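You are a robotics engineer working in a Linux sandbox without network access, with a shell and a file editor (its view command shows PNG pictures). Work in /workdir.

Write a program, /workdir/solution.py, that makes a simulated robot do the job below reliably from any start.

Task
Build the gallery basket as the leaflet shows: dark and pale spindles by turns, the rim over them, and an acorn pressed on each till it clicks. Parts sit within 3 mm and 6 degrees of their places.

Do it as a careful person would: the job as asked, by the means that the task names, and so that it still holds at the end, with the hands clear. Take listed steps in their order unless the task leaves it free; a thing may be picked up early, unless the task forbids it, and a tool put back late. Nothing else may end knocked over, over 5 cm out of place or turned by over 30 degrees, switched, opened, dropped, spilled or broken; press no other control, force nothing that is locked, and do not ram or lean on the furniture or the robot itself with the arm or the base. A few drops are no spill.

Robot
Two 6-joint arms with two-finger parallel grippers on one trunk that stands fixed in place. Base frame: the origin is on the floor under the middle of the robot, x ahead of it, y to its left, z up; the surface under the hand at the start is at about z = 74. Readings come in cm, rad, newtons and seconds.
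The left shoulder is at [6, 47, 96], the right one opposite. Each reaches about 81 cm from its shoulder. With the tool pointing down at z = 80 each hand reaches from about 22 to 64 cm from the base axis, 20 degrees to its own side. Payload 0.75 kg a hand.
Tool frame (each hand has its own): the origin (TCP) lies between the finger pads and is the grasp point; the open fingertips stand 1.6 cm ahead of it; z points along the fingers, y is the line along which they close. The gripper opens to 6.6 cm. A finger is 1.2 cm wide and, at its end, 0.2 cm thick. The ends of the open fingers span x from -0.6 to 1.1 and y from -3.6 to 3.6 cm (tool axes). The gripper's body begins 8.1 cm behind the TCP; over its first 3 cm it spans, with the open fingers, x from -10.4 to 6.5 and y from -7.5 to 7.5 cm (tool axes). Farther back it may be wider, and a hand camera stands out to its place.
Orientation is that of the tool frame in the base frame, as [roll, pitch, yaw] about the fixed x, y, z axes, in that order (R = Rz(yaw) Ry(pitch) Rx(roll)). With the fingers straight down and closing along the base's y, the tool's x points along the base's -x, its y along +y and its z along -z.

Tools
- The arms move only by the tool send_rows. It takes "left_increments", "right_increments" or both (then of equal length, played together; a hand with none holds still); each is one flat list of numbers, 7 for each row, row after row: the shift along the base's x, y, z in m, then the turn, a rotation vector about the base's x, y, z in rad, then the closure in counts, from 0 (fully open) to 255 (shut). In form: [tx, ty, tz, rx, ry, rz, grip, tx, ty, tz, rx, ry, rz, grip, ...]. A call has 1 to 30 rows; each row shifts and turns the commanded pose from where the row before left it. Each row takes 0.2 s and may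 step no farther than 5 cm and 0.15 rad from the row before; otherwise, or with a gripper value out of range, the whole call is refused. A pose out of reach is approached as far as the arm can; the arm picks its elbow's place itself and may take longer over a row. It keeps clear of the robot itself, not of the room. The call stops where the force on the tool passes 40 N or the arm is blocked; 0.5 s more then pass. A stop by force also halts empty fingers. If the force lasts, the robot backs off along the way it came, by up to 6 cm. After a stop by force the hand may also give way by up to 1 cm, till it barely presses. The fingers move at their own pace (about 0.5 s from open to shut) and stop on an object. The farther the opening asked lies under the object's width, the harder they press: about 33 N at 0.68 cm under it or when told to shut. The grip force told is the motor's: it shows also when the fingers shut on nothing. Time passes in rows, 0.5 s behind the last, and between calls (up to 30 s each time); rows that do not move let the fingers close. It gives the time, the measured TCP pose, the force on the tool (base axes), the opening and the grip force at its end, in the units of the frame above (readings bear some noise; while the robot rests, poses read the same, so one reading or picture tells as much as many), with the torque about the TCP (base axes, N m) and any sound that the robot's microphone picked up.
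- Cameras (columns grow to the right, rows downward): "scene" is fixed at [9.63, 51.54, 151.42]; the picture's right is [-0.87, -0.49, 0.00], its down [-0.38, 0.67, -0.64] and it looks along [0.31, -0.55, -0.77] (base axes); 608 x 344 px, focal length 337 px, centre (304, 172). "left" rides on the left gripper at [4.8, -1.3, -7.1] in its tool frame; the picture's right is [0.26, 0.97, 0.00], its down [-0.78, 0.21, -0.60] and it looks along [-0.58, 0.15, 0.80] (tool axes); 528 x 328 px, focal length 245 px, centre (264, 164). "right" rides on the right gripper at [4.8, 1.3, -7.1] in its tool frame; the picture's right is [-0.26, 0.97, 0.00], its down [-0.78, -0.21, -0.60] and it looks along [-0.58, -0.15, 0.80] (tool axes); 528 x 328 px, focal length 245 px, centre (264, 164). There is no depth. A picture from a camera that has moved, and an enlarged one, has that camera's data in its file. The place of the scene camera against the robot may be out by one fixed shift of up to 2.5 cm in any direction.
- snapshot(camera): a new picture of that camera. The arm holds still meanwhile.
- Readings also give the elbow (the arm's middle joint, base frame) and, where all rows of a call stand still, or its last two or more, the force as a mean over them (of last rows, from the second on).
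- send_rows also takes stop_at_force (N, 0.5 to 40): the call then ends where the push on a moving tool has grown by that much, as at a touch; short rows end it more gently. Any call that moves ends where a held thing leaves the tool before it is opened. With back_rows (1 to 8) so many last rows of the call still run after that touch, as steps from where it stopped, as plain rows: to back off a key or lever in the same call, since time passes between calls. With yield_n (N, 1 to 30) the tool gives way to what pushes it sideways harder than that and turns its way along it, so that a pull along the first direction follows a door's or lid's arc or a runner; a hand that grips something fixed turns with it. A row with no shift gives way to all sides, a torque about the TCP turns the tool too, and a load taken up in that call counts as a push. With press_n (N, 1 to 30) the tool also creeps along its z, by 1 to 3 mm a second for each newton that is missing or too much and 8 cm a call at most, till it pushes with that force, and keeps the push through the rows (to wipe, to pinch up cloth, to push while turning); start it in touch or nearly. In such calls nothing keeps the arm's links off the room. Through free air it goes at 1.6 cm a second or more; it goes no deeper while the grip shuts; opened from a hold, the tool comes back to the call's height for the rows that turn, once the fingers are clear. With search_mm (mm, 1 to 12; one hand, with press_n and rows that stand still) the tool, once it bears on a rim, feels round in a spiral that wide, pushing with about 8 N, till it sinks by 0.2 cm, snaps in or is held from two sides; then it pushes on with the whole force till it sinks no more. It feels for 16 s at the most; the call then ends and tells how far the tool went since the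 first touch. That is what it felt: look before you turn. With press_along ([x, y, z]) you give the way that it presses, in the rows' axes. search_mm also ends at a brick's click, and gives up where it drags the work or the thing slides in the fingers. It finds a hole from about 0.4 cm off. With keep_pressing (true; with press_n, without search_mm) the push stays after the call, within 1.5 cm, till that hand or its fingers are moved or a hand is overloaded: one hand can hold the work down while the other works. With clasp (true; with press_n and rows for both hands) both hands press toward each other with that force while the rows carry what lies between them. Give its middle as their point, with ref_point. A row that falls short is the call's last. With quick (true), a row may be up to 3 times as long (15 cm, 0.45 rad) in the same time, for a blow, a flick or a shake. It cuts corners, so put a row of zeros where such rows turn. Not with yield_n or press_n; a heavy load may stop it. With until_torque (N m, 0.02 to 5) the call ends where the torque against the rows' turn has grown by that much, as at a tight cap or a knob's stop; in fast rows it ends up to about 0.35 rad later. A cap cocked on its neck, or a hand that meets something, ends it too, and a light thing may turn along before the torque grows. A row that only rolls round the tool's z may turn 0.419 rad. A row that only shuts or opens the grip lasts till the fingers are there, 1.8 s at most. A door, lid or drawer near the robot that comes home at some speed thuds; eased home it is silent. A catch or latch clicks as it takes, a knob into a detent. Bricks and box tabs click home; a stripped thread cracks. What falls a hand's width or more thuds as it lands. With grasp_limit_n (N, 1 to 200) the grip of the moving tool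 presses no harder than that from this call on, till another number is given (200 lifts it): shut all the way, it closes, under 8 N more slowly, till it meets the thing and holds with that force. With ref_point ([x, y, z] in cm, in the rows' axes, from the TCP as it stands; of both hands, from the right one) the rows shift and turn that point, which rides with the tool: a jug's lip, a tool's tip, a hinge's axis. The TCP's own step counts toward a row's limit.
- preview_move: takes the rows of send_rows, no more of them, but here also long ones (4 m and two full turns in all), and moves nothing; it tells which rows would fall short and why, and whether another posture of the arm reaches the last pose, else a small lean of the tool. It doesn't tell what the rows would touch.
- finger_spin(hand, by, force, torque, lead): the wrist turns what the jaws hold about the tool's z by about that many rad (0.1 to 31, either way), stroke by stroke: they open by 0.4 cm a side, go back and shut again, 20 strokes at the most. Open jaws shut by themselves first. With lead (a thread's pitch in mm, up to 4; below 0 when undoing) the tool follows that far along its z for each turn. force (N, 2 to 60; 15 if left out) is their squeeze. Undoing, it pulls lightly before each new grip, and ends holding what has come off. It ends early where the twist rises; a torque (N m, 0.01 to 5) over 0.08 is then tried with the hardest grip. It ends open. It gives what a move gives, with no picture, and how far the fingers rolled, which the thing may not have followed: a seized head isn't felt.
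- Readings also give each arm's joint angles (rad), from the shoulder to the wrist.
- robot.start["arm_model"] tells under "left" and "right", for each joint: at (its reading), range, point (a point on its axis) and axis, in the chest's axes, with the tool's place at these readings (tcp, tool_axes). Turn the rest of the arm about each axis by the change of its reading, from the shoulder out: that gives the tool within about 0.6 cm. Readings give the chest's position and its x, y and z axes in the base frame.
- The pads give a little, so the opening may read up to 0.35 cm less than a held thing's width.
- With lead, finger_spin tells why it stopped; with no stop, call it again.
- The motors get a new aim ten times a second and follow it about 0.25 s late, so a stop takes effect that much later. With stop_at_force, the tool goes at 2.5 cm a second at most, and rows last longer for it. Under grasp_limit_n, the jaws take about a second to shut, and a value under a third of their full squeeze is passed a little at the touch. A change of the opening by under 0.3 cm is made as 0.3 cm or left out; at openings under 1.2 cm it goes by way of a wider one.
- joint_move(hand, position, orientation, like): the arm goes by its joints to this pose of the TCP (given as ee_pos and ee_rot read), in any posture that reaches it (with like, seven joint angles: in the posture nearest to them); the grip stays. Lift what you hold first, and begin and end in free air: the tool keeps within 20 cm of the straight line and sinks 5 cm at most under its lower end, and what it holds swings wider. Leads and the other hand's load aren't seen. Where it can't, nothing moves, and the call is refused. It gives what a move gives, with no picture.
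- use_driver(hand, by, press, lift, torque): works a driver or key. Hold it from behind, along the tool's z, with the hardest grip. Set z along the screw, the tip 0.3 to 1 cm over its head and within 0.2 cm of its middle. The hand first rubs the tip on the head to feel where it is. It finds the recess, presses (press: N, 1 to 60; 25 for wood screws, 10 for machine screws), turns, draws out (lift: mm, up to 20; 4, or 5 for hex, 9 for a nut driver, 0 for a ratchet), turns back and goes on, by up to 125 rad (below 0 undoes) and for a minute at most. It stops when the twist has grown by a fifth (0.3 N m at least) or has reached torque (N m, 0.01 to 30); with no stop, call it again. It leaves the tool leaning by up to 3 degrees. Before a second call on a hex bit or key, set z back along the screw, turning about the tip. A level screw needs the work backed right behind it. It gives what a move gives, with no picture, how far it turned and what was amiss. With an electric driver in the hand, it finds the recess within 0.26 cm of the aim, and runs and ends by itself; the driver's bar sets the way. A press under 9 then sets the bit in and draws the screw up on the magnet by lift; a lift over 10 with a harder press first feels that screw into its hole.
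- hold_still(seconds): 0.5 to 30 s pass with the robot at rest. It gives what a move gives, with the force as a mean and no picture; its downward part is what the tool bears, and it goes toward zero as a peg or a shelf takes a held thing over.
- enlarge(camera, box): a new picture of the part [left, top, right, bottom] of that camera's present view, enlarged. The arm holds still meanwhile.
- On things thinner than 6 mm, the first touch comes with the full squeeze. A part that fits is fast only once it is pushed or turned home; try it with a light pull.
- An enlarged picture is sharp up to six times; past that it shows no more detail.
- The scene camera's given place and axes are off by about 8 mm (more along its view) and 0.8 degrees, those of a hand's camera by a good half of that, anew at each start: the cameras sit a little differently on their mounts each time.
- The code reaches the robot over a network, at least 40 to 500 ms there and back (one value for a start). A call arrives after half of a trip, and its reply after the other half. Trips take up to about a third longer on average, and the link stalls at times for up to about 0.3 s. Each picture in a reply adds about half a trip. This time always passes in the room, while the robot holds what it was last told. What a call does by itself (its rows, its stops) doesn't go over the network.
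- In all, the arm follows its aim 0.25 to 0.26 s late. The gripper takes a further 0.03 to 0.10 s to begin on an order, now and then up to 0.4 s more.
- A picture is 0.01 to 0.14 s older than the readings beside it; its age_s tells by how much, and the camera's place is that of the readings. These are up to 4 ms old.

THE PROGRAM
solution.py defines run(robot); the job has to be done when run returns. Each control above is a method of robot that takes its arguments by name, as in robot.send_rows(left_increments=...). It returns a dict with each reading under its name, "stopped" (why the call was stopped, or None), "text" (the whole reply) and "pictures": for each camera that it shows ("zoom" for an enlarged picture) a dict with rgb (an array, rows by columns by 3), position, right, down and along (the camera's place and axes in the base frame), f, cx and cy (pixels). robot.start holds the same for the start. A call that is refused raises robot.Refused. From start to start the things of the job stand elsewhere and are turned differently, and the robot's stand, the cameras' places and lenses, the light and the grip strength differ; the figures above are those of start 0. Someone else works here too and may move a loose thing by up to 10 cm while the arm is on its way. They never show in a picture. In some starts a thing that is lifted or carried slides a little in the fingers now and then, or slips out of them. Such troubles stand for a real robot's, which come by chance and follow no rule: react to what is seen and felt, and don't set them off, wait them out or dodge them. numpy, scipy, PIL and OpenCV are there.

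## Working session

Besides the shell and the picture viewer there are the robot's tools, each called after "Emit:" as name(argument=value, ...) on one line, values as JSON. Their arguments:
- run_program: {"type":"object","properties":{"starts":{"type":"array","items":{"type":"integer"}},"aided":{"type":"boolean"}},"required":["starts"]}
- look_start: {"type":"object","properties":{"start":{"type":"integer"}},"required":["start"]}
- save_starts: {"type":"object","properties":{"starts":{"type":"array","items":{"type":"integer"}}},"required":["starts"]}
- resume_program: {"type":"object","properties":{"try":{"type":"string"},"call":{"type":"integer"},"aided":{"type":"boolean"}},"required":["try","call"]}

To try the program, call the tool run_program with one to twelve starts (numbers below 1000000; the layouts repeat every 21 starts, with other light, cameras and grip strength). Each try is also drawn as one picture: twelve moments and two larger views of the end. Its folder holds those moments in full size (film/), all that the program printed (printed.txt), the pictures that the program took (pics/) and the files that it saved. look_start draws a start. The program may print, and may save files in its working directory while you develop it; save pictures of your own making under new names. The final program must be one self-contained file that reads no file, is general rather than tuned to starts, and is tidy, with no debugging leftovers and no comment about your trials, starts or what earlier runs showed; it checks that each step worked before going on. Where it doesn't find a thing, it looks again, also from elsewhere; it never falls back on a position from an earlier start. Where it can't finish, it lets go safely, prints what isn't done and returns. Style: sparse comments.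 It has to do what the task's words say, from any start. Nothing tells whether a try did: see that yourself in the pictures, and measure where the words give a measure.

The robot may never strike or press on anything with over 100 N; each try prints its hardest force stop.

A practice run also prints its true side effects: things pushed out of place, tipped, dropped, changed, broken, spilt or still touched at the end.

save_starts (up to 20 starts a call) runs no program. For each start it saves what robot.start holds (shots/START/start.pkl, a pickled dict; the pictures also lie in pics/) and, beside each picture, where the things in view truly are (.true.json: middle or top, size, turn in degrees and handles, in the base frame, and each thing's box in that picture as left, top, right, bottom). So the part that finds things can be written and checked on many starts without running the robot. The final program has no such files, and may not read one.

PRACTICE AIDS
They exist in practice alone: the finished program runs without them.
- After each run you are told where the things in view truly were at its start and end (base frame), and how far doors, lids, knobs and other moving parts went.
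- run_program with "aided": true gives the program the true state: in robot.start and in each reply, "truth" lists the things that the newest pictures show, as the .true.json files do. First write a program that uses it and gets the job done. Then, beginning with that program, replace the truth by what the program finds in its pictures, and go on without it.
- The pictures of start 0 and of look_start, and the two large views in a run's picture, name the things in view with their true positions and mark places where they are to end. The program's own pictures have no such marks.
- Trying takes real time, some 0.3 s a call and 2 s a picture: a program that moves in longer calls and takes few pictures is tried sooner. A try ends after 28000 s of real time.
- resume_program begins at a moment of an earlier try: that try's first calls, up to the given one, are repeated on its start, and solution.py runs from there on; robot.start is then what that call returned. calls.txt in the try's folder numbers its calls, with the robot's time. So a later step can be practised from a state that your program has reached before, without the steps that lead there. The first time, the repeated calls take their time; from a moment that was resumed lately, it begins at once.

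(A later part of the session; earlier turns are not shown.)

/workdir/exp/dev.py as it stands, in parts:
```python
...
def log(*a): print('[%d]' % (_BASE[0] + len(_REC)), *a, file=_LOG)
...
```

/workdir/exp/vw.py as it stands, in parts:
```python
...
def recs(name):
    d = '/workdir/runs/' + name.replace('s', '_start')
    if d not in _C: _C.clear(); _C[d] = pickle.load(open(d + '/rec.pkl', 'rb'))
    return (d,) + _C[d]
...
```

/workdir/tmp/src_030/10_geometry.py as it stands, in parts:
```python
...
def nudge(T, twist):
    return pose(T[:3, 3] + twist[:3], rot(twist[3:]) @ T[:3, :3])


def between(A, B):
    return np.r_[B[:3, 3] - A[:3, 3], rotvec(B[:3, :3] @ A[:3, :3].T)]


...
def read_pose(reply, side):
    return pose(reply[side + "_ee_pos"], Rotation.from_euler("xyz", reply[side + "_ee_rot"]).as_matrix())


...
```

Emit:
run_program(starts=[55,66,72,58,62,57,67,12,13,14,15,16])

```text
start 55: the program ran to its end; ended at 1608 s after 1209 calls; force stops 0; side effects: none; picture: runs/031_start55/film.png
truly, at the start (base frame, cm): basket dish middle [43.1, 9.3, 74.9], turned -90.0 degrees; walnut spindle middle [41.0, -10.3, 79.6], turned 100.0 degrees; maple spindle middle [53.7, 41.0, 79.6], turned 75.0 degrees; walnut spindle middle [41.9, -15.2, 79.6], turned 100.0 degrees; maple spindle middle [52.4, 36.1, 79.6], turned 75.0 degrees; walnut spindle middle [42.8, -20.1, 79.6], turned 100.0 degrees; maple spindle middle [51.1, 31.3, 79.6], turned 75.0 degrees; walnut spindle middle [43.7, -25.0, 79.6], turned 100.0 degrees; maple spindle middle [49.8, 26.5, 79.6], turned 75.0 degrees; basket rim middle [34.7, 36.1, 74.6], turned -9.0 degrees; acorn finial middle [27.2, -6.0, 74.9], turned -169.0 degrees; acorn finial middle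 [51.4, -18.7, 74.9], turned -89.0 degrees; acorn finial middle [52.3, -10.5, 74.9], turned 79.0 degrees; acorn finial middle [29.5, 9.7, 74.9], turned 115.0 degrees; acorn finial middle [25.8, -26.7, 74.9], turned -142.0 degrees; acorn finial middle [34.3, -30.3, 74.9], turned -176.0 degrees
truly, at the end (base frame, cm): basket dish middle [32.9, -0.7, 74.9], turned -99.0 degrees; walnut spindle middle [28.3, 5.7, 79.4], turned 119.0 degrees; walnut spindle middle [37.4, -7.0, 79.4], turned 111.0 degrees; maple spindle middle [31.6, -8.4, 79.4], turned 22.0 degrees; walnut spindle middle [26.6, -5.2, 79.4], turned 133.0 degrees; maple spindle middle [34.1, 7.1, 79.4], turned 50.0 degrees; walnut spindle middle [39.2, 3.9, 79.4], turned 132.0 degrees; maple spindle middle [25.2, 0.6, 79.4], turned 36.0 degrees; basket rim middle [32.9, -0.7, 82.6], turned -54.0 degrees; acorn finial middle [40.6, -1.9, 84.4], turned 22.0 degrees; acorn finial middle [31.6, -8.4, 84.4], turned -59.0 degrees; acorn finial middle [25.2, 0.6, 84.4], turned -60.0 degrees; acorn finial middle [28.3, 5.7, 84.4], turned -60.0 degrees; acorn finial middle [26.6, -5.2, 84.4], turned 33.0 degrees; acorn finial middle [37.4, -7.0, 84.4], turned -59.0 degrees; acorn finial middle [34.1, 7.1, 84.4], turned 171.0 degrees
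seated [4, 4, 1, 8] unclicked 0 setbacks 0

start 66: the program ran to its end; ended at 661 s after 459 calls; force stops 1, the hardest at 40 N; side effects: basket spindle is still touched; picture: runs/031_start66/film.png
truly, at the start (base frame, cm): basket dish middle [42.8, 7.5, 74.9], turned -8.0 degrees; walnut spindle middle [53.8, -14.7, 79.6], turned 93.0 degrees; maple spindle middle [53.5, 38.2, 79.6], turned 118.0 degrees; walnut spindle middle [54.0, -19.7, 79.6], turned 93.0 degrees; maple spindle middle [55.9, 33.8, 79.6], turned 118.0 degrees; walnut spindle middle [54.3, -24.7, 79.6], turned 93.0 degrees; maple spindle middle [58.3, 29.4, 79.6], turned 118.0 degrees; walnut spindle middle [54.6, -29.7, 79.6], turned 93.0 degrees; maple spindle middle [60.7, 25.0, 79.6], turned 118.0 degrees; basket rim middle [36.5, 35.4, 74.6], turned -71.0 degrees; acorn finial middle [35.7, -10.3, 74.9], turned -147.0 degrees; acorn finial middle [59.5, 11.5, 74.9], turned 114.0 degrees; acorn finial middle [57.7, -1.5, 74.9], turned -147.0 degrees; acorn finial middle [44.1, -17.8, 74.9], turned 175.0 degrees; acorn finial middle [36.4, -19.7, 74.9], turned -175.0 degrees; acorn finial middle [37.5, -36.8, 74.9], turned -167.0 degrees
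truly, at the end (base frame, cm): basket dish middle [34.6, -0.2, 74.9], turned -11.0 degrees; walnut spindle middle [53.6, -14.7, 79.6], turned 91.0 degrees; maple spindle middle [53.5, 38.2, 79.6], turned 118.0 degrees; walnut spindle middle [48.7, -46.0, 74.8], turned 95.0 degrees; maple spindle middle [55.9, 33.8, 79.6], turned 118.0 degrees; walnut spindle middle [58.0, -41.9, 74.8], turned 90.0 degrees; maple spindle middle [58.3, 29.4, 79.6], turned 118.0 degrees; walnut spindle middle [29.9, 5.1, 80.5], turned 142.0 degrees; maple spindle middle [60.7, 25.0, 79.6], turned 118.0 degrees; basket rim middle [36.5, 35.4, 74.6], turned -71.0 degrees; acorn finial middle [35.2, -11.4, 74.8], turned -137.0 degrees; acorn finial middle [59.5, 11.5, 74.9], turned 114.0 degrees; acorn finial middle [39.7, -28.1, 75.2], turned -48.0 degrees; acorn finial middle [44.1, -17.8, 74.9], turned 175.0 degrees; acorn finial middle [36.4, -19.7, 74.9], turned -175.0 degrees; acorn finial middle [37.5, -36.8, 74.9], turned -167.0 degrees
Not done: 4 dark part(s) not in place
Not done: 4 pale part(s) not in place
Not done: 1 rim part(s) not in place
Not done: 8 acorn part(s) not in place
seated [0, 0, 0, 0] unclicked 0 setbacks 45

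start 72: the program ran to its end; ended at 1805 s after 1379 calls; force stops 0; side effects: none; picture: runs/031_start72/film.png
truly, at the start (base frame, cm): basket dish middle [45.7, 13.8, 74.9], turned -172.0 degrees; walnut spindle middle [56.7, -5.1, 79.6], turned 83.0 degrees; maple spindle middle [57.4, 44.2, 79.6], turned 95.0 degrees; walnut spindle middle [56.2, -10.0, 79.6], turned 83.0 degrees; maple spindle middle [57.8, 39.2, 79.6], turned 95.0 degrees; walnut spindle middle [55.6, -15.0, 79.6], turned 83.0 degrees; maple spindle middle [58.3, 34.2, 79.6], turned 95.0 degrees; walnut spindle middle [55.0, -19.9, 79.6], turned 83.0 degrees; maple spindle middle [58.8, 29.3, 79.6], turned 95.0 degrees; basket rim middle [43.4, 38.9, 74.6], turned -96.0 degrees; acorn finial middle [63.3, -3.4, 74.9], turned -57.0 degrees; acorn finial middle [44.1, -17.9, 74.9], turned -89.0 degrees; acorn finial middle [68.8, -30.9, 74.9], turned 51.0 degrees; acorn finial middle [52.5, -28.7, 74.9], turned -94.0 degrees; acorn finial middle [37.7, -13.5, 74.9], turned 58.0 degrees; acorn finial middle [34.7, -32.9, 74.9], turned -109.0 degrees
truly, at the end (base frame, cm): basket dish middle [41.5, -0.9, 74.9], turned 178.0 degrees; walnut spindle middle [47.2, 4.5, 79.4], turned 93.0 degrees; maple spindle middle [49.3, -1.1, 79.4], turned 61.0 degrees; walnut spindle middle [36.1, 4.8, 79.4], turned 104.0 degrees; maple spindle middle [41.3, -8.7, 79.4], turned 42.0 degrees; walnut spindle middle [46.8, -6.6, 79.4], turned 99.0 degrees; maple spindle middle [41.7, 6.9, 79.4], turned 55.0 degrees; walnut spindle middle [35.8, -6.2, 79.4], turned 101.0 degrees; maple spindle middle [33.7, -0.7, 79.4], turned 47.0 degrees; basket rim middle [41.5,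 -0.9, 82.6], turned 178.0 degrees; acorn finial middle [36.2, 4.8, 84.4], turned -60.0 degrees; acorn finial middle [41.7, 6.9, 84.4], turned 176.0 degrees; acorn finial middle [33.7, -0.7, 84.4], turned -167.0 degrees; acorn finial middle [49.3, -1.1, 84.4], turned -175.0 degrees; acorn finial middle [47.2, 4.5, 84.4], turned -111.0 degrees; acorn finial middle [41.3, -8.7, 84.4], turned -86.0 degrees
seated [4, 4, 1, 8] unclicked 0 setbacks 6

start 58: the program ran to its end; ended at 1483 s after 1109 calls; force stops 0; side effects: none; picture: runs/031_start58/film.png
truly, at the start (base frame, cm): basket dish middle [39.4, -3.3, 74.9], turned -100.0 degrees; walnut spindle middle [51.5, -19.1, 79.6], turned 89.0 degrees; maple spindle middle [59.1, 27.6, 79.6], turned 88.0 degrees; walnut spindle middle [51.4, -24.1, 79.6], turned 89.0 degrees; maple spindle middle [58.9, 22.6, 79.6], turned 88.0 degrees; walnut spindle middle [51.4, -29.1, 79.6], turned 89.0 degrees; maple spindle middle [58.6, 17.6, 79.6], turned 88.0 degrees; walnut spindle middle [51.3, -34.1, 79.6], turned 89.0 degrees; maple spindle middle [58.4, 12.6, 79.6], turned 88.0 degrees; basket rim middle [31.5, 21.9, 74.6], turned -65.0 degrees; acorn finial middle [34.2, -35.5, 74.9], turned 32.0 degrees; acorn finial middle [59.6, 1.5, 74.9], turned 53.0 degrees; acorn finial middle [27.4, -25.8, 74.9], turned -86.0 degrees; acorn finial middle [57.0, -41.9, 74.9], turned -158.0 degrees; acorn finial middle [33.5, -27.5, 74.9], turned 82.0 degrees; acorn finial middle [45.1, -30.4, 74.9], turned 117.0 degrees
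truly, at the end (base frame, cm): basket dish middle [34.4, -1.6, 74.9], turned -101.0 degrees; maple spindle middle [35.9, 6.0, 79.4], turned 58.0 degrees; walnut spindle middle [30.1, 4.8, 79.4], turned 132.0 degrees; walnut spindle middle [38.8, -8.1, 79.4], turned 122.0 degrees; maple spindle middle [42.1, -3.1, 79.4], turned 41.0 degrees; walnut spindle middle [28.0, -6.0, 79.4], turned 134.0 degrees; maple spindle middle [33.0, -9.3, 79.4], turned 25.0 degrees; basket rim middle [34.4, -1.6, 82.6], turned -56.0 degrees; acorn finial middle [28.0, -6.0, 84.4], turned -9.0 degrees; acorn finial middle [35.9, 6.0, 84.4], turned 174.0 degrees; acorn finial middle [26.8, -0.2, 84.4], turned 24.0 degrees; acorn finial middle [38.8, -8.1, 84.4], turned -86.0 degrees; acorn finial middle [33.0, -9.3, 84.4], turned 49.0 degrees; acorn finial middle [42.1, -3.1, 84.4], turned -41.0 degrees; acorn finial middle [30.1, 4.8, 84.4], turned -21.0 degrees; acorn finial middle [40.9, 2.7, 84.4], turned -32.0 degrees
seated [4, 4, 1, 8] unclicked 0 setbacks 2

start 62: the program ran to its end; ended at 2050 s after 1507 calls; force stops 0; side effects: none; picture: runs/031_start62/film.png
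truly, at the start (base frame, cm): basket dish middle [51.9, 5.9, 74.9], turned 165.0 degrees; walnut spindle middle [57.4, -10.1, 79.6], turned 103.0 degrees; maple spindle middle [57.5, 36.0, 79.6], turned 72.0 degrees; walnut spindle middle [58.5, -15.0, 79.6], turned 103.0 degrees; maple spindle middle [55.9, 31.2, 79.6], turned 72.0 degrees; walnut spindle middle [59.7, -19.9, 79.6], turned 103.0 degrees; maple spindle middle [54.4, 26.5, 79.6], turned 72.0 degrees; walnut spindle middle [60.8, -24.7, 79.6], turned 103.0 degrees; maple spindle middle [52.8, 21.7, 79.6], turned 72.0 degrees; basket rim middle [38.0, 36.1, 74.6], turned -171.0 degrees; acorn finial middle [31.4, 14.9, 74.9], turned 73.0 degrees; acorn finial middle [30.6, -15.4, 74.9], turned -66.0 degrees; acorn finial middle [44.5, -20.7, 74.9], turned -63.0 degrees; acorn finial middle [37.7, -27.9, 74.9], turned 175.0 degrees; acorn finial middle [32.6, 5.2, 74.9], turned 7.0 degrees; acorn finial middle [39.9, -19.3, 74.9], turned 105.0 degrees
truly, at the end (base frame, cm): basket dish middle [36.9, -2.4, 74.9], turned 147.0 degrees; walnut spindle middle [44.5, -0.7, 79.4], turned 120.0 degrees; maple spindle middle [43.4, -6.6, 79.4], turned 13.0 degrees; walnut spindle middle [35.2, 5.3, 79.4], turned 133.0 degrees; maple spindle middle [32.6, -8.9, 79.4], turned 9.0 degrees; walnut spindle middle [38.5, -10.0, 79.4], turned 129.0 degrees; walnut spindle middle [29.2, -4.0, 79.4], turned 135.0 degrees; maple spindle middle [41.1, 4.2, 79.4], turned 50.0 degrees; basket rim middle [36.8, -2.4, 82.6], turned -168.0 degrees; acorn finial middle [30.3, 1.9, 84.4], turned -104.0 degrees; acorn finial middle [43.4, -6.6, 84.4], turned 97.0 degrees; acorn finial middle [32.6, -8.9, 84.4], turned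 -39.0 degrees; acorn finial middle [29.2, -4.0, 84.4], turned -9.0 degrees; acorn finial middle [35.2, 5.3, 84.4], turned -8.0 degrees; acorn finial middle [44.5, -0.7, 84.4], turned 5.0 degrees; acorn finial middle [38.5, -10.0, 84.4], turned 53.0 degrees
seated [4, 4, 1, 8] unclicked 0 setbacks 6

start 57: the program ran to its end; ended at 1587 s after 1204 calls; force stops 0; side effects: none; picture: runs/031_start57/film.png
truly, at the start (base frame, cm): basket dish middle [53.9, -0.7, 74.9], turned -180.0 degrees; walnut spindle middle [54.9, -19.6, 79.6], turned 93.0 degrees; maple spindle middle [61.1, 30.7, 79.6], turned 72.0 degrees; walnut spindle middle [55.1, -24.6, 79.6], turned 93.0 degrees; maple spindle middle [59.6, 25.9, 79.6], turned 72.0 degrees; walnut spindle middle [55.4, -29.6, 79.6], turned 93.0 degrees; maple spindle middle [58.0, 21.1, 79.6], turned 72.0 degrees; walnut spindle middle [55.7, -34.6, 79.6], turned 93.0 degrees; maple spindle middle [56.5, 16.4, 79.6], turned 72.0 degrees; basket rim middle [40.9, 20.7, 74.6], turned -101.0 degrees; acorn finial middle [29.5, -32.1, 74.9], turned 121.0 degrees; acorn finial middle [47.6, -22.9, 74.9], turned -78.0 degrees; acorn finial middle [41.6, -32.0, 74.9], turned 115.0 degrees; acorn finial middle [58.0, -13.2, 74.9], turned -76.0 degrees; acorn finial middle [35.1, -46.2, 74.9], turned 146.0 degrees; acorn finial middle [45.0, -43.0, 74.9], turned -26.0 degrees
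truly, at the end (base frame, cm): basket dish middle [36.4, -0.3, 74.9], turned -180.0 degrees; maple spindle middle [44.2, -0.3, 79.4], turned 31.0 degrees; maple spindle middle [36.4, 7.5, 79.4], turned 33.0 degrees; walnut spindle middle [41.9, 5.2, 79.4], turned 127.0 degrees; maple spindle middle [36.4, -8.1, 79.4], turned 34.0 degrees; basket rim middle [36.4, -0.3, 82.6], turned -90.0 degrees; acorn finial middle [36.4, -8.1, 84.4], turned 49.0 degrees; acorn finial middle [30.9, -5.8, 84.4], turned -74.0 degrees; acorn finial middle [41.9, -5.8, 84.4], turned 87.0 degrees; acorn finial middle [36.4, 7.5, 84.4], turned -29.0 degrees; acorn finial middle [30.8, 5.2, 84.4], turned 2.0 degrees; acorn finial middle [44.2, -0.3, 84.4], turned -2.0 degrees; acorn finial middle [28.6, -0.3, 84.4], turned 165.0 degrees; acorn finial middle [41.9, 5.2, 84.4], turned -174.0 degrees; drive disc middle [43.0, -61.5, 74.4], turned -90.0 degrees; mill spring middle [40.0, -69.5, 74.9], turned -90.0 degrees
seated [4, 4, 1, 8] unclicked 0 setbacks 6

start 67: the program ran to its end; ended at 1686 s after 1231 calls; force stops 0; side effects: none; picture: runs/031_start67/film.png
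truly, at the start (base frame, cm): basket dish middle [49.0, 6.5, 74.9], turned -90.0 degrees; walnut spindle middle [60.7, -7.1, 79.6], turned 87.0 degrees; maple spindle middle [57.1, 35.9, 79.6], turned 114.0 degrees; walnut spindle middle [60.4, -12.1, 79.6], turned 87.0 degrees; maple spindle middle [59.1, 31.3, 79.6], turned 114.0 degrees; walnut spindle middle [60.2, -17.1, 79.6], turned 87.0 degrees; maple spindle middle [61.1, 26.7, 79.6], turned 114.0 degrees; walnut spindle middle [59.9, -22.1, 79.6], turned 87.0 degrees; maple spindle middle [63.1, 22.1, 79.6], turned 114.0 degrees; basket rim middle [41.3, 33.4, 74.6], turned 106.0 degrees; acorn finial middle [73.0, -24.0, 74.9], turned -78.0 degrees; acorn finial middle [64.2, 8.9, 74.9], turned 175.0 degrees; acorn finial middle [32.1, 14.6, 74.9], turned -136.0 degrees; acorn finial middle [45.2, 18.8, 74.9], turned 145.0 degrees; acorn finial middle [27.2, 14.6, 74.9], turned -171.0 degrees; acorn finial middle [35.5, -1.7, 74.9], turned -21.0 degrees
truly, at the end (base frame, cm): basket dish middle [37.2, -0.2, 74.9], turned -86.0 degrees; walnut spindle middle [42.4, 5.7, 79.4], turned 110.0 degrees; maple spindle middle [45.0, 0.3, 79.5], turned 78.0 degrees; walnut spindle middle [31.4, 4.9, 79.4], turned 118.0 degrees; maple spindle middle [36.7, 7.5, 79.4], turned 86.0 degrees; walnut spindle middle [43.1, -5.4, 79.4], turned 110.0 degrees; maple spindle middle [29.5, -0.8, 79.5], turned 69.0 degrees; walnut spindle middle [32.1, -6.1, 79.4], turned 124.0 degrees; maple spindle middle [37.8, -8.0, 79.4], turned 78.0 degrees; basket rim middle [37.3, -0.2, 82.6], turned 94.0 degrees; acorn finial middle [43.1, -5.4, 84.4], turned 54.0 degrees; acorn finial middle [31.4, 4.9, 84.4], turned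 -115.0 degrees; acorn finial middle [36.7, 7.5, 84.4], turned -44.0 degrees; acorn finial middle [29.5, -0.8, 84.4], turned -41.0 degrees; acorn finial middle [42.4, 5.7, 84.4], turned 142.0 degrees; acorn finial middle [45.1, 0.3, 84.4], turned -1.0 degrees
seated [4, 4, 1, 8] unclicked 0 setbacks 2

start 12: the program ran to its end; ended at 1429 s after 1104 calls; force stops 0; side effects: none; picture: runs/031_start12/film.png
truly, at the start (base frame, cm): basket dish middle [40.5, 13.8, 74.9], turned 88.0 degrees; walnut spindle middle [51.9, -14.5, 79.6], turned 108.0 degrees; maple spindle middle [56.5, 37.2, 79.6], turned 94.0 degrees; walnut spindle middle [53.4, -19.3, 79.6], turned 108.0 degrees; maple spindle middle [56.9, 32.3, 79.6], turned 94.0 degrees; walnut spindle middle [54.9, -24.1, 79.6], turned 108.0 degrees; maple spindle middle [57.3, 27.3, 79.6], turned 94.0 degrees; walnut spindle middle [56.4, -28.8, 79.6], turned 108.0 degrees; maple spindle middle [57.6, 22.3, 79.6], turned 94.0 degrees; basket rim middle [37.3, 34.4, 74.6], turned 178.0 degrees; acorn finial middle [57.0, 5.0, 74.9], turned -41.0 degrees; acorn finial middle [60.0, 10.8, 74.9], turned 131.0 degrees; acorn finial middle [31.9, -4.0, 74.9], turned -77.0 degrees; acorn finial middle [43.7, -10.1, 74.9], turned 77.0 degrees; acorn finial middle [36.2, -26.6, 74.9], turned 176.0 degrees; acorn finial middle [32.6, -12.4, 74.9], turned -36.0 degrees
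truly, at the end (base frame, cm): basket dish middle [38.1, -0.7, 74.9], turned 75.0 degrees; walnut spindle middle [42.0, -7.4, 79.4], turned 122.0 degrees; maple spindle middle [45.6, -2.7, 79.4], turned 49.0 degrees; walnut spindle middle [34.2, 6.1, 79.4], turned 152.0 degrees; maple spindle middle [40.1, 6.9, 79.4], turned 61.0 degrees; walnut spindle middle [44.9, 3.3, 79.4], turned 133.0 degrees; maple spindle middle [36.1, -8.2, 79.4], turned 39.0 degrees; basket rim middle [38.1, -0.7, 82.6], turned 120.0 degrees; acorn finial middle [44.9, 3.3, 84.4], turned -1.0 degrees; acorn finial middle [34.2, 6.1, 84.4], turned -159.0 degrees; acorn finial middle [40.1, 6.9, 84.4], turned 12.0 degrees; acorn finial middle [42.0, -7.4, 84.4], turned 64.0 degrees; acorn finial middle [31.4, -4.5, 84.4], turned 147.0 degrees; acorn finial middle [30.6, 1.4, 84.4], turned 18.0 degrees; acorn finial middle [45.6, -2.7, 84.4], turned -36.0 degrees; drive disc middle [43.0, -51.5, 74.4], turned -90.0 degrees
seated [4, 4, 1, 8] unclicked 0 setbacks 3

start 13: the program ran to its end; ended at 1974 s after 1618 calls; force stops 0; side effects: none; picture: runs/031_start13/film.png
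truly, at the start (base frame, cm): basket dish middle [43.1, 9.4, 74.9], turned -90.0 degrees; walnut spindle middle [41.0, -10.2, 79.6], turned 100.0 degrees; maple spindle middle [53.7, 41.0, 79.6], turned 75.0 degrees; walnut spindle middle [41.9, -15.2, 79.6], turned 100.0 degrees; maple spindle middle [52.4, 36.2, 79.6], turned 75.0 degrees; walnut spindle middle [42.8, -20.1, 79.6], turned 100.0 degrees; maple spindle middle [51.1, 31.3, 79.6], turned 75.0 degrees; walnut spindle middle [43.7, -25.0, 79.6], turned 100.0 degrees; maple spindle middle [49.8, 26.5, 79.6], turned 75.0 degrees; basket rim middle [34.7, 36.1, 74.6], turned -9.0 degrees; acorn finial middle [27.2, -6.0, 74.9], turned -169.0 degrees; acorn finial middle [51.4, -18.6, 74.9], turned -89.0 degrees; acorn finial middle [52.3, -10.5, 74.9], turned 79.0 degrees; acorn finial middle [29.5, 9.8, 74.9], turned 115.0 degrees; acorn finial middle [25.8, -26.7, 74.9], turned -142.0 degrees; acorn finial middle [34.4, -30.3, 74.9], turned -176.0 degrees
truly, at the end (base frame, cm): basket dish middle [32.9, -0.1, 74.9], turned -103.0 degrees; maple spindle middle [40.5, -1.8, 79.4], turned 22.0 degrees; walnut spindle middle [37.1, -6.7, 79.4], turned 108.0 degrees; maple spindle middle [34.6, 7.5, 79.5], turned 22.0 degrees; walnut spindle middle [26.3, -4.3, 79.4], turned 130.0 degrees; walnut spindle middle [39.5, 4.0, 79.4], turned 136.0 degrees; basket rim middle [32.9, -0.1, 82.6], turned -12.0 degrees; acorn finial middle [28.7, 6.5, 84.4], turned -64.0 degrees; acorn finial middle [31.2, -7.7, 84.4], turned -29.0 degrees; acorn finial middle [25.3, 1.6, 84.4], turned 38.0 degrees; acorn finial middle [34.6, 7.5, 84.4], turned -84.0 degrees; acorn finial middle [26.3, -4.3, 84.4], turned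 -19.0 degrees; acorn finial middle [37.1, -6.7, 84.4], turned -42.0 degrees; acorn finial middle [39.5, 4.0, 84.4], turned 27.0 degrees; acorn finial middle [40.5, -1.8, 84.4], turned -33.0 degrees; drive disc middle [38.0, -51.5, 74.4], turned -90.0 degrees
seated [4, 4, 1, 8] unclicked 0 setbacks 5

start 14: the program ran to its end; ended at 533 s after 385 calls; force stops 0; side effects: none; picture: runs/031_start14/film.png
truly, at the start (base frame, cm): basket dish middle [57.1, 10.6, 74.9], turned -90.0 degrees; walnut spindle middle [60.8, -5.1, 79.6], turned 85.0 degrees; maple spindle middle [61.4, 43.6, 79.6], turned 83.0 degrees; walnut spindle middle [60.3, -10.1, 79.6], turned 85.0 degrees; maple spindle middle [60.8, 38.6, 79.6], turned 83.0 degrees; walnut spindle middle [59.9, -15.1, 79.6], turned 85.0 degrees; maple spindle middle [60.2, 33.6, 79.6], turned 83.0 degrees; walnut spindle middle [59.4, -20.1, 79.6], turned 85.0 degrees; maple spindle middle [59.6, 28.7, 79.6], turned 83.0 degrees; basket rim middle [43.4, 43.0, 74.6], turned -171.0 degrees; acorn finial middle [51.4, 23.8, 74.9], turned -107.0 degrees; acorn finial middle [67.2, -15.5, 74.9], turned -98.0 degrees; acorn finial middle [46.5, 28.1, 74.9], turned 34.0 degrees; acorn finial middle [37.7, 10.5, 74.9], turned 141.0 degrees; acorn finial middle [37.3, -13.9, 74.9], turned 26.0 degrees; acorn finial middle [47.4, -9.8, 74.9], turned 29.0 degrees
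truly, at the end (base frame, cm): basket dish middle [41.9, -0.7, 74.9], turned -96.0 degrees; walnut spindle middle [48.0, 4.2, 79.4], turned 102.0 degrees; maple spindle middle [61.4, 43.6, 79.6], turned 83.0 degrees; walnut spindle middle [37.1, 5.4, 79.4], turned 103.0 degrees; maple spindle middle [60.8, 38.6, 79.6], turned 83.0 degrees; walnut spindle middle [60.0, -13.8, 76.8], turned -79.0 degrees; maple spindle middle [60.2, 33.6, 79.6], turned 83.0 degrees; walnut spindle middle [46.8, -6.7, 79.4], turned 115.0 degrees; maple spindle middle [59.6, 28.7, 79.6], turned 83.0 degrees; basket rim middle [43.4, 43.0, 74.6], turned -171.0 degrees; acorn finial middle [51.4, 23.8, 74.9], turned -107.0 degrees; acorn finial middle [67.2, -15.5, 74.9], turned -98.0 degrees; acorn finial middle [46.5, 28.1, 74.9], turned 34.0 degrees; acorn finial middle [40.5, 23.8, 74.9], turned -37.0 degrees; acorn finial middle [40.3, -29.9, 75.2], turned 140.0 degrees; acorn finial middle [43.8, -36.1, 74.9], turned 16.0 degrees
Not done: 1 dark part(s) not in place
Not done: 4 pale part(s) not in place
Not done: 1 rim part(s) not in place
Not done: 8 acorn part(s) not in place
seated [3, 0, 0, 0] unclicked 0 setbacks 26

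start 15: the program ran to its end; ended at 2719 s after 2101 calls; force stops 0; side effects: basket spindle is still touched; picture: runs/031_start15/film.png
truly, at the start (base frame, cm): basket dish middle [53.9, -0.7, 74.9], turned -180.0 degrees; walnut spindle middle [54.9, -19.6, 79.6], turned 93.0 degrees; maple spindle middle [61.1, 30.7, 79.6], turned 72.0 degrees; walnut spindle middle [55.1, -24.6, 79.6], turned 93.0 degrees; maple spindle middle [59.6, 25.9, 79.6], turned 72.0 degrees; walnut spindle middle [55.4, -29.6, 79.6], turned 93.0 degrees; maple spindle middle [58.0, 21.1, 79.6], turned 72.0 degrees; walnut spindle middle [55.7, -34.6, 79.6], turned 93.0 degrees; maple spindle middle [56.5, 16.4, 79.6], turned 72.0 degrees; basket rim middle [40.9, 20.7, 74.6], turned -101.0 degrees; acorn finial middle [29.5, -32.1, 74.9], turned 121.0 degrees; acorn finial middle [47.6, -22.9, 74.9], turned -78.0 degrees; acorn finial middle [41.6, -32.0, 74.9], turned 115.0 degrees; acorn finial middle [58.0, -13.2, 74.9], turned -76.0 degrees; acorn finial middle [35.1, -46.2, 74.9], turned 146.0 degrees; acorn finial middle [45.0, -43.0, 74.9], turned -26.0 degrees
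truly, at the end (base frame, cm): basket dish middle [36.6, -0.4, 74.9], turned -138.0 degrees; walnut spindle middle [31.4, 5.3, 79.4], turned 131.0 degrees; maple spindle middle [37.0, 7.4, 79.4], turned 40.0 degrees; walnut spindle middle [41.9, -6.2, 79.4], turned 122.0 degrees; maple spindle middle [49.2, 15.3, 74.8], turned -143.0 degrees; walnut spindle middle [30.9, -5.7, 79.4], turned 132.0 degrees; maple spindle middle [28.8, 0.0, 79.4], turned 39.0 degrees; walnut spindle middle [42.4, 4.8, 79.4], turned 135.0 degrees; maple spindle middle [36.3, -8.2, 79.4], turned 39.0 degrees; basket rim middle [37.7, 22.9, 74.6], turned -105.0 degrees; acorn finial middle [29.5, -32.1, 74.9], turned 121.0 degrees; acorn finial middle [47.6, -22.9, 74.9], turned -78.0 degrees; acorn finial middle [41.6, -32.0, 74.9], turned 115.0 degrees; acorn finial middle [58.0, -13.2, 74.9], turned -76.0 degrees; acorn finial middle [35.1, -46.2, 74.9], turned 146.0 degrees; acorn finial middle [45.0, -43.0, 74.9], turned -26.0 degrees
CRASH OverflowError('call cap')
seated [4, 3, 0, 0] unclicked 0 setbacks 2

start 16: the program ran to its end; ended at 2064 s after 1237 calls; force stops 0; side effects: none; picture: runs/031_start16/film.png
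truly, at the start (base frame, cm): basket dish middle [39.4, -3.3, 74.9], turned -100.0 degrees; walnut spindle middle [51.5, -19.1, 79.6], turned 89.0 degrees; maple spindle middle [59.1, 27.6, 79.6], turned 88.0 degrees; walnut spindle middle [51.4, -24.1, 79.6], turned 89.0 degrees; maple spindle middle [58.9, 22.6, 79.6], turned 88.0 degrees; walnut spindle middle [51.4, -29.1, 79.6], turned 89.0 degrees; maple spindle middle [58.6, 17.6, 79.6], turned 88.0 degrees; walnut spindle middle [51.3, -34.1, 79.6], turned 89.0 degrees; maple spindle middle [58.4, 12.6, 79.6], turned 88.0 degrees; basket rim middle [31.5, 21.9, 74.6], turned -65.0 degrees; acorn finial middle [34.2, -35.5, 74.9], turned 32.0 degrees; acorn finial middle [59.6, 1.5, 74.9], turned 53.0 degrees; acorn finial middle [27.4, -25.8, 74.9], turned -86.0 degrees; acorn finial middle [57.0, -41.9, 74.9], turned -158.0 degrees; acorn finial middle [33.5, -27.5, 74.9], turned 82.0 degrees; acorn finial middle [26.1, -19.3, 74.9], turned -98.0 degrees
truly, at the end (base frame, cm): basket dish middle [34.1, -1.4, 74.9], turned -100.0 degrees; walnut spindle middle [29.6, 4.9, 79.4], turned 115.0 degrees; maple spindle middle [35.4, 6.2, 79.4], turned 54.0 degrees; walnut spindle middle [38.6, -7.8, 79.5], turned 111.0 degrees; maple spindle middle [41.8, -2.8, 79.4], turned 64.0 degrees; walnut spindle middle [40.5, 3.0, 79.4], turned 134.0 degrees; basket rim middle [34.1, -1.4, 82.6], turned -55.0 degrees; acorn finial middle [35.4, 6.2, 84.4], turned -30.0 degrees; acorn finial middle [29.6, 4.9, 84.4], turned -46.0 degrees; acorn finial middle [26.4, -0.1, 84.4], turned 3.0 degrees; acorn finial middle [38.6, -7.8, 84.4], turned 4.0 degrees; acorn finial middle [32.7, -9.1, 84.4], turned -57.0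 degrees; acorn finial middle [27.7, -5.9, 84.4], turned -29.0 degrees; acorn finial middle [40.5, 3.0, 84.4], turned -149.0 degrees; acorn finial middle [41.8, -2.8, 84.4], turned 95.0 degrees; drive disc middle [38.0, -61.5, 74.4], turned -90.0 degrees
seated [4, 4, 1, 8] unclicked 0 setbacks 3
```

```bash
cd /workdir; cat > exp/sb.sh <<'E'
#!/bin/sh
for d in runs/$1_*; do echo "== $d"; grep "SETBACK\|DROP" $d/log.txt | sed -e 's/SETBACK //' -e 's/; the commanded.*//' -e 's/the right arm did not get through/R/' -e 's/the left arm did not get through/L/' -e 's/stopped in row.*hand)//' | cut -c1-70 | awk '{k=$0; sub(/^\[[0-9]*\]/,"",k); if(k!=p) print; p=k}' | head -${2:-8}; done
E
cat > exp/lg.sh <<'E'
#!/bin/sh
# lg.sh 031_start66 lo hi [extra filter]
grep -v -e settle -e '   lower' -e checkpoint -e 'examine' -e "stops so far" -e "SOUND stopped" ${4:+-e "$4"} runs/$1/log.txt | awk -F'[][]' -v lo=$2 -v hi=$3 '$2>=lo && $2<=hi' | sed -e 's/array//g' -e 's/  */ /g' -e 's/; the commanded.*//' | cut -c1-170
E
chmod +x exp/*.sh; exp/sb.sh 031; exp/lg.sh 031_start66 60 400 refit | head -70
```

```text
== runs/031_start12
[260] DROP [ 47.29 -11.87  94.26]
[262] the dark part slipped out of the fingers
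[336] the dark part does not go all the way down
[627] the rim part does not go all the way down
== runs/031_start13
[91] the acorn part is not where it was
[437] DROP [46.06 21.47 94.65]
[439] the pale part slipped out of the fingers
[610] L: out of reach
[755] the rim part does not go all the way down
[875] the part would not go into its place
== runs/031_start14
[301] DROP [ 59.8  -15.16  85.69]
[303] the dark part slipped out of the fingers
[382] the dark part cannot be taken where it lies
== runs/031_start15
[69] the dish part is not where it was
[438] DROP [47.25 10.43 92.38]
[440] the pale part slipped out of the fingers
== runs/031_start16
[777] DROP [ 34.1 -20.5  85.8]
[779] the acorn part slipped out of the fingers
[814] the acorn part cannot be taken where it lies
== runs/031_start55
== runs/031_start57
[398] the rim part is not where it was
[885] R: : the held thing left the tool
[1041] an acorn did not click
[1055] R: : the held thing left the tool
[1183] an acorn did not click
== runs/031_start58
[521] the acorn part is not where it was
[753] an acorn is not on its peg
== runs/031_start62
[411] the pale part does not go all the way down
[726] R: : the held thing left the tool
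[727] the acorn part slipped out of the fingers
[865] an acorn did not click
[1271] the acorn part did not stay in its place
[1410] an acorn is not on its peg
== runs/031_start66
[96] R: out of reach
[107] the acorn part is not where it was
[291] R: out of reach
[340] the right hand did not get to its place
[362] R: out of reach
[456] R: : the force on the tool passed its limit at 40 N (the reading
[458] R: out of reach
== runs/031_start67
[97] the acorn part is not where it was
[1056] an acorn is not on its peg
== runs/031_start72
[67] the acorn part is not where it was
[157] the acorn part cannot be taken where it lies
[793] the part in the fingers is not to be seen
[1121] an acorn did not click
[61] rack dark [0.88 0.83 0.77 0.73] [ 54. -15. 54.71 -29.98]
[61] rack pale [0.64 0.58 0.62 0.66] [54.5 38. 61.26 24.61]
[61] begin dish [43.42 7.37 74. ] rim [37.39 35.33 74. ] site [36.5 -1. 74. ] acorns [[47.6, -8.0], [60.0, 11.2], [37.2, -19.6], [36.4, -10.0], [58.4, -1.6], [45.2, -18.0
[64] plan acorn [46.89 -8.08 75.02] [ 1. -0.09 -0.01] cost inf None
[64] plan acorn [46.89 -8.08 75.02] [ 1. -0.09 -0.01] cost 0.11 ('right', ([ 0.01, 0.17, -0.98]), ([ 44.87, -35.61, 74.94]))
[77] at grip [ 0.02 0.02 0.07 -0. 0. 0. ]
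[78] gripped 2.29 [-0.01 -0.07 -0.08 -0.01 0.01 0. ]
[94] plan acorn [37.11 -9.8 75.03] [-0.85 -0.53 0.01] cost 2.80 ('right', ([ 0.68, 0.12, -0.73]), ([ 46., -26., 74.]))
[96] SOUND right hand out of reach, approached as far as the arm can row 29 (row 29: the arm would meet the robot's body; short by 0.8 cm and 0.087 rad)
[96] SETBACK the right arm did not get through: out of reach
[102] plan acorn [59.25 -1.14 75. ] [-0.84 -0.55 0. ] cost 1.34 ('right', ([ 0.66, 0.29, -0.69]), ([ 40., -28., 74.]))
[107] SETBACK the acorn part is not where it was
[139] search acorn [[58.8, -1.6, 74.0, 0.0, 0.0, 1.0], [60.0, 11.2, 74.0, 0.0, 0.0, 1.0], [36.4, -10.4, 74.0, 0.0, 0.0, 1.0], [46.0, -36.0, 74.0, 0.0, 0.0, 1.0], [44.4, -
[141] plan acorn [59.27 -1.18 75. ] [-0.84 -0.55 0.01] cost 1.34 ('right', ([ 0.66, 0.29, -0.69]), ([ 40., -28., 74.]))
[146] SETBACK the acorn part is not where it was
[178] search acorn [[60.0, 11.2, 74.0, 0.0, 0.0, 1.0], [58.4, -1.6, 74.0, 0.0, 0.0, 1.0], [36.4, -10.0, 74.0, 0.0, 0.0, 1.0], [45.2, -18.0, 74.0, 0.0, 0.0, 1.0], [36.8, -
[180] plan acorn [59.26 -1.19 75. ] [-0.84 -0.55 -0.02] cost 1.40 ('right', ([ 0.68, 0.3 , -0.67]), ([ 40., -28., 74.]))
[185] SETBACK the acorn part is not where it was
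[217] search acorn [[60.0, 11.2, 74.0, 0.0, 0.0, 1.0], [36.4, -10.0, 74.0, 0.0, 0.0, 1.0], [58.8, -1.6, 74.0, 0.0, 0.0, 1.0], [36.8, -19.6, 74.0, 0.0, 0.0, 1.0], [45.2, -
[219] plan acorn [59.31 -1.14 75. ] [-0.84 -0.54 -0. ] cost 1.37 ('right', ([ 0.67, 0.29, -0.68]), ([ 40., -28., 74.]))
[224] SETBACK the acorn part is not where it was
[256] search acorn [[58.8, -1.6, 74.0, 0.0, 0.0, 1.0], [60.0, 11.2, 74.0, 0.0, 0.0, 1.0], [36.0, -10.4, 74.0, 0.0, 0.0, 1.0], [46.0, -36.0, 74.0, 0.0, 0.0, 1.0], [44.4, -
[258] plan acorn [59.31 -1.17 75. ] [-0.84 -0.55 -0.01] cost 1.37 ('right', ([ 0.67, 0.29, -0.68]), ([ 40., -28., 74.]))
[272] at grip [ 0.12 0.04 0.12 0. -0.01 -0.01]
[273] gripped 1.74 [ 0.01 -0.01 -0.01 -0. -0.01 -0. ]
[289] plan acorn [37.12 -9.79 75.03] [-0.85 -0.53 0.01] cost 3.83 ('right', ([ 0.68, 0.12, -0.72]), ([ 46., -26., 74.]))
[291] SOUND right hand out of reach, approached as far as the arm can row 21 (row 21: the arm would meet the robot's body; short by 0.6 cm and 0.087 rad)
[291] SETBACK the right arm did not get through: out of reach
[292] plan acorn [37.12 -9.79 75.03] [-0.85 -0.53 0.01] cost 0.05 ('right', ([-0.01, -0. , -1. ]), ([37.12, -9.79, 75.03]))
[295] plan acorn [37.12 -9.78 75. ] [-0.85 -0.53 0.02] cost 4.76 ('right', ([ 0.67, 0.11, -0.74]), ([ 46., -26., 74.]))
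[297] SOUND right hand out of reach, approached as far as the arm can row 22 (row 22: the arm would meet the robot's body; short by 1.2 cm and 0.105 rad)
[297] SETBACK the right arm did not get through: out of reach
[311] tow left floor 1.1221715741947975 [ 0.13 -0.15 -0.98] [ 0.1 -0.17 -0.98]
[336] SOUND right hand out of reach, approached as far as the arm can row 15 (row 15: the arm is stretched; short by 3.4 cm and 0.035 rad)
[336] SETBACK the right arm did not get through: out of reach
[336] plan dark [ 54. -15. 74.9] [0. 0. 1.] cost 0.15 ('right', ([ 0.08, 0.06, -1. ]), ([31.96, 5.28, 74.7 ]))
[340] SETBACK the right hand did not get to its place
[340] plan dark [ 54.24 -19.99 74.9 ] [0. 0. 1.] cost 0.10 ('right', ([ 0.09, 0.05, -1. ]), ([31.96, 5.28, 74.7 ]))
[358] at grip [ 0.31 0.44 1.11 0.03 -0.02 0.01]
[359] gripped 0.64 [ 0.36 0.38 1.08 0.03 -0.02 0.01]
[362] SOUND right hand out of reach, approached as far as the arm can row 7 (row 7: the arm is stretched; short by 1.1 cm and 0.017 rad)
[362] SETBACK the right arm did not get through: out of reach
[363] SOUND right hand out of reach, approached as far as the arm can row 1 (row 1: the arm is stretched; short by 1.0 cm and 0.017 rad)
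[363] SETBACK the right arm did not get through: out of reach
[364] SOUND right hand out of reach, approached as far as the arm can row 1 (row 1: the arm is stretched; short by 0.9 cm and 0.017 rad)
[364] SETBACK the right arm did not get through: out of reach
[374] plan dark [ 54.48 -24.99 74.9 ] [0. 0. 1.] cost 0.10 ('right', ([ 0.09, 0.05, -1. ]), ([31.96, 5.28, 74.7 ]))
[392] at grip [-0.06 -0.01 0.01 -0. 0. -0. ]
[393] gripped 0.64 [-0.04 -0.03 0.05 -0. 0. -0.01]
[395] SOUND right hand out of reach, approached as far as the arm can row 10 (row 10: the arm is stretched; short by 4.1 cm and 0.07 rad)
[395] SETBACK the right arm did not get through: out of reach
[396] SOUND right hand out of reach, approached as far as the arm can row 1 (row 1: the arm is stretched; short by 1.5 cm and 0.07 rad)
[396] SETBACK the right arm did not get through: out of reach
[397] SOUND right hand out of reach, approached as far as the arm can row 1 (row 1: the arm is stretched; short by 2.4 cm and 0.07 rad)
[397] SETBACK the right arm did not get through: out of reach
[398] SOUND right hand out of reach, approached as far as the arm can row 1 (row 1: the arm is stretched; short by 1.4 cm and 0.07 rad)
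[398] SETBACK the right arm did not get through: out of reach
[399] SOUND right hand out of reach, approached as far as the arm can row 1 (row 1: the arm is stretched; short by 2.2 cm and 0.07 rad)
[399] SETBACK the right arm did not get through: out of reach
[400] SOUND right hand out of reach, approached as far as the arm can row 1 (row 1: the arm is stretched; short by 1.9 cm and 0.105 rad)
[400] SETBACK the right arm did not get through: out of reach
```

```bash
cd /workdir; cat > tmp/t1.py <<'E'
exec(open('/workdir/exp/vw.py').read())
np.set_printoptions(precision=2)
d, start, rec, base = recs('031s66')
print(rec[95][2]['text'][:900])
cmd = read_pose(start, 'right')
for c, (n, kw, r) in enumerate(rec, 1):
    if 'right_increments' not in kw: continue
    rows = np.array(kw['right_increments']).reshape(-1, 7); before = cmd
    short = [v for k, v in r.items() if 'out of reach' in k]
    path = [cmd]
    for row in rows: cmd = nudge(cmd, np.r_[row[:3] * 100, row[3:6]]); path.append(cmd)
    if 90 < c < 104 or 285 < c < 342:
        print(c, len(rows), 'cmd-meas', between(read_pose(r, 'right'), cmd), np.array(r['right_joint angles']).round(2), short and short[0][:8], short and between(read_pose(r, 'right'), path[int(re.findall(r'\d+', short[0])[0])]))
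E
python3 tmp/t1.py
```

```text
time: 163.3
left_ee_pos: [32.23, 46.78, 110.34]
left_ee_rot: [-3.087, -0.037, -3.095]
left_wrist_force: [1.1, -0.2, 0.4]
left_torque: [-0.02, 0.07, -0.05]
left_grip_width: 6.61
left_grasp_force: 0.1
left_joint angles: [-0.033, -0.29, 0.0, 1.733, 0.056, 1.735, 0.023]
left_elbow: [3.19, 46.89, 126.49]
right_ee_pos: [32.79, -8.77, 80.72]
right_ee_rot: [2.696, -0.668, 0.838]
right_wrist_force: [2.1, 7.0, -4.3]
right_torque: [-0.12, -0.1, -0.18]
right_grip_width: 4.87
right_grasp_force: 0.0
right_joint angles: [1.223, 0.524, 0.0, 1.983, -1.356, 0.672, -1.463]
right_elbow: [12.9, -28.1, 119.0]
right hand out of reach, approached as far as the arm can: row 29 (row 29: the arm would meet the robot's body; short by 0.8 cm and 0.087 rad)
right joints allow a turn about the tool's z of: [0.0, -1.571]
chest position: [0.01, -0.01, 96.0]
chest axes: [[1.0, 0.0, 0.0], [0.0, 1.0, 0.0], [0.0, 0.0, 1.0]]
91 2 cmd-meas [ 0.87  0.29  0.89  0.   -0.06  0.  ] [ 0.33  0.43  0.    1.79 -0.12  0.85 -0.91] [] []
92 9 cmd-meas [-0.07  0.35 -0.49 -0.01 -0.02  0.  ] [ 0.96  0.68  0.    1.13 -0.11  1.52  0.08] [] []
93 3 cmd-meas [-0.18  0.19 -0.84 -0.02 -0.    0.01] [ 0.96  0.75  0.    1.13 -0.1   1.54  0.07] [] []
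95 1 cmd-meas [-0.04  0.3  -0.55 -0.01 -0.01  0.01] [ 0.96  0.76  0.    1.12 -0.1   1.55  0.07] [] []
96 30 cmd-meas [-0.93  0.75  0.19 -0.01 -0.02  0.15] [ 1.22  0.52  0.    1.98 -1.36  0.67 -1.46] row 29 ( [-0.6   0.74  0.32  0.01 -0.01  0.11]
97 6 cmd-meas [-0.72  0.6   0.56 -0.01 -0.02  0.14] [ 1.23  0.42  0.    1.97 -1.25  0.71 -1.6 ] [] []
98 1 cmd-meas [-0.76  0.64  0.48 -0.01 -0.02  0.14] [ 1.23  0.42  0.    1.97 -1.24  0.71 -1.61] [] []
99 1 cmd-meas [-0.71  0.56  0.49 -0.01 -0.03  0.14] [ 1.23  0.36  0.    1.96 -1.24  0.71 -1.62] [] []
100 29 cmd-meas [-0.63  0.12 -0.58 -0.08 -0.05  0.1 ] [ 0.8   0.98  0.    0.69 -0.14  1.18  0.1 ] [] []
101 2 cmd-meas [-0.34  0.35  1.85 -0.06 -0.09  0.1 ] [ 0.79  0.94  0.    0.86 -0.12  1.04  0.08] [] []
103 1 cmd-meas [-0.34  0.4   1.82 -0.06 -0.09  0.1 ] [ 0.79  0.94  0.    0.86 -0.12  1.04  0.08] [] []
286 2 cmd-meas [-0.01  0.07  0.27  0.04 -0.06  0.14] [0.19 0.54 0.   1.82 0.66 1.14 0.74] [] []
287 24 cmd-meas [-0.99  0.27 -0.88 -0.04 -0.04  0.14] [ 1.    0.61  0.    1.18 -0.22  1.5  -0.41] [] []
288 4 cmd-meas [-1.03  0.14 -1.35 -0.03 -0.01  0.14] [ 1.01  0.72  0.    1.26 -0.23  1.47 -0.36] [] []
290 1 cmd-meas [-1.01  0.17 -1.28 -0.03 -0.01  0.14] [ 1.01  0.72  0.    1.26 -0.23  1.47 -0.36] [] []
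291 26 cmd-meas [-4.47  0.71 -1.25 -0.18 -0.02  0.59] [ 1.18  0.52  0.    1.97 -1.23  0.69 -1.3 ] row 21 ( [-1.49  0.6  -0.09 -0.04 -0.03  0.24]
292 6 cmd-meas [-4.17  0.83 -0.91 -0.19 -0.03  0.57] [ 1.18  0.43  0.    1.97 -1.16  0.72 -1.41] [] []
293 1 cmd-meas [-4.14  0.81 -0.95 -0.19 -0.03  0.57] [ 1.18  0.43  0.    1.97 -1.16  0.72 -1.42] [] []
294 22 cmd-meas [-4.18  0.24 -2.33 -0.06  0.02  0.6 ] [ 1.    0.84  0.    0.97 -0.21  1.7  -0.39] [] []
296 1 cmd-meas [-4.2   0.22 -2.31 -0.06  0.03  0.6 ] [ 1.    0.84  0.    0.97 -0.21  1.7  -0.39] [] []
297 27 cmd-meas [-10.    -1.53  -3.49  -0.26  -0.01   1.1 ] [ 1.19  0.39  0.    2.11 -1.2   0.59 -1.28] row 22 ( [-5.73  0.16 -2.07 -0.18 -0.05  0.73]
298 6 cmd-meas [-9.69 -1.42 -2.83 -0.3  -0.06  1.06] [ 1.19  0.33  0.    2.09 -1.2   0.62 -1.33] [] []
299 30 cmd-meas [-10.35  -2.14  -3.42  -0.27  -0.17   1.06] [ 0.28  0.13  0.    1.46 -0.01  1.71 -0.12] [] []
300 5 cmd-meas [-10.44  -2.03  -3.59  -0.3   -0.23   1.04] [0.14 0.03 0.   1.51 0.18 1.74 0.09] [] []
334 1 cmd-meas [-10.1   -1.86  -3.93  -0.31  -0.23   1.05] [0.14 0.02 0.   1.51 0.18 1.74 0.09] [] []
336 18 cmd-meas [-13.1    5.31  -5.77  -0.53  -0.22   0.86] [0.76 0.84 0.   0.26 0.14 1.71 1.12] row 15 ( [-11.17   1.41  -4.94  -0.56  -0.2    0.9 ]
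337 1 cmd-meas [-13.15   5.26  -5.39  -0.52  -0.22   0.86] [0.76 0.85 0.   0.24 0.14 1.72 1.12] [] []
338 12 cmd-meas [-12.68   5.59  -3.56  -0.53  -0.06   0.88] [ 0.78  0.74  0.    1.18 -0.45  1.27  0.18] [] []
340 7 cmd-meas [-12.51   5.37  -4.64  -0.56  -0.29   0.82] [ 0.64  0.74  0.    0.95 -0.24  1.23 -0.03] [] []
341 1 cmd-meas [-12.53   5.37  -4.65  -0.56  -0.29   0.82] [ 0.64  0.74  0.    0.95 -0.24  1.23 -0.03] [] []
```

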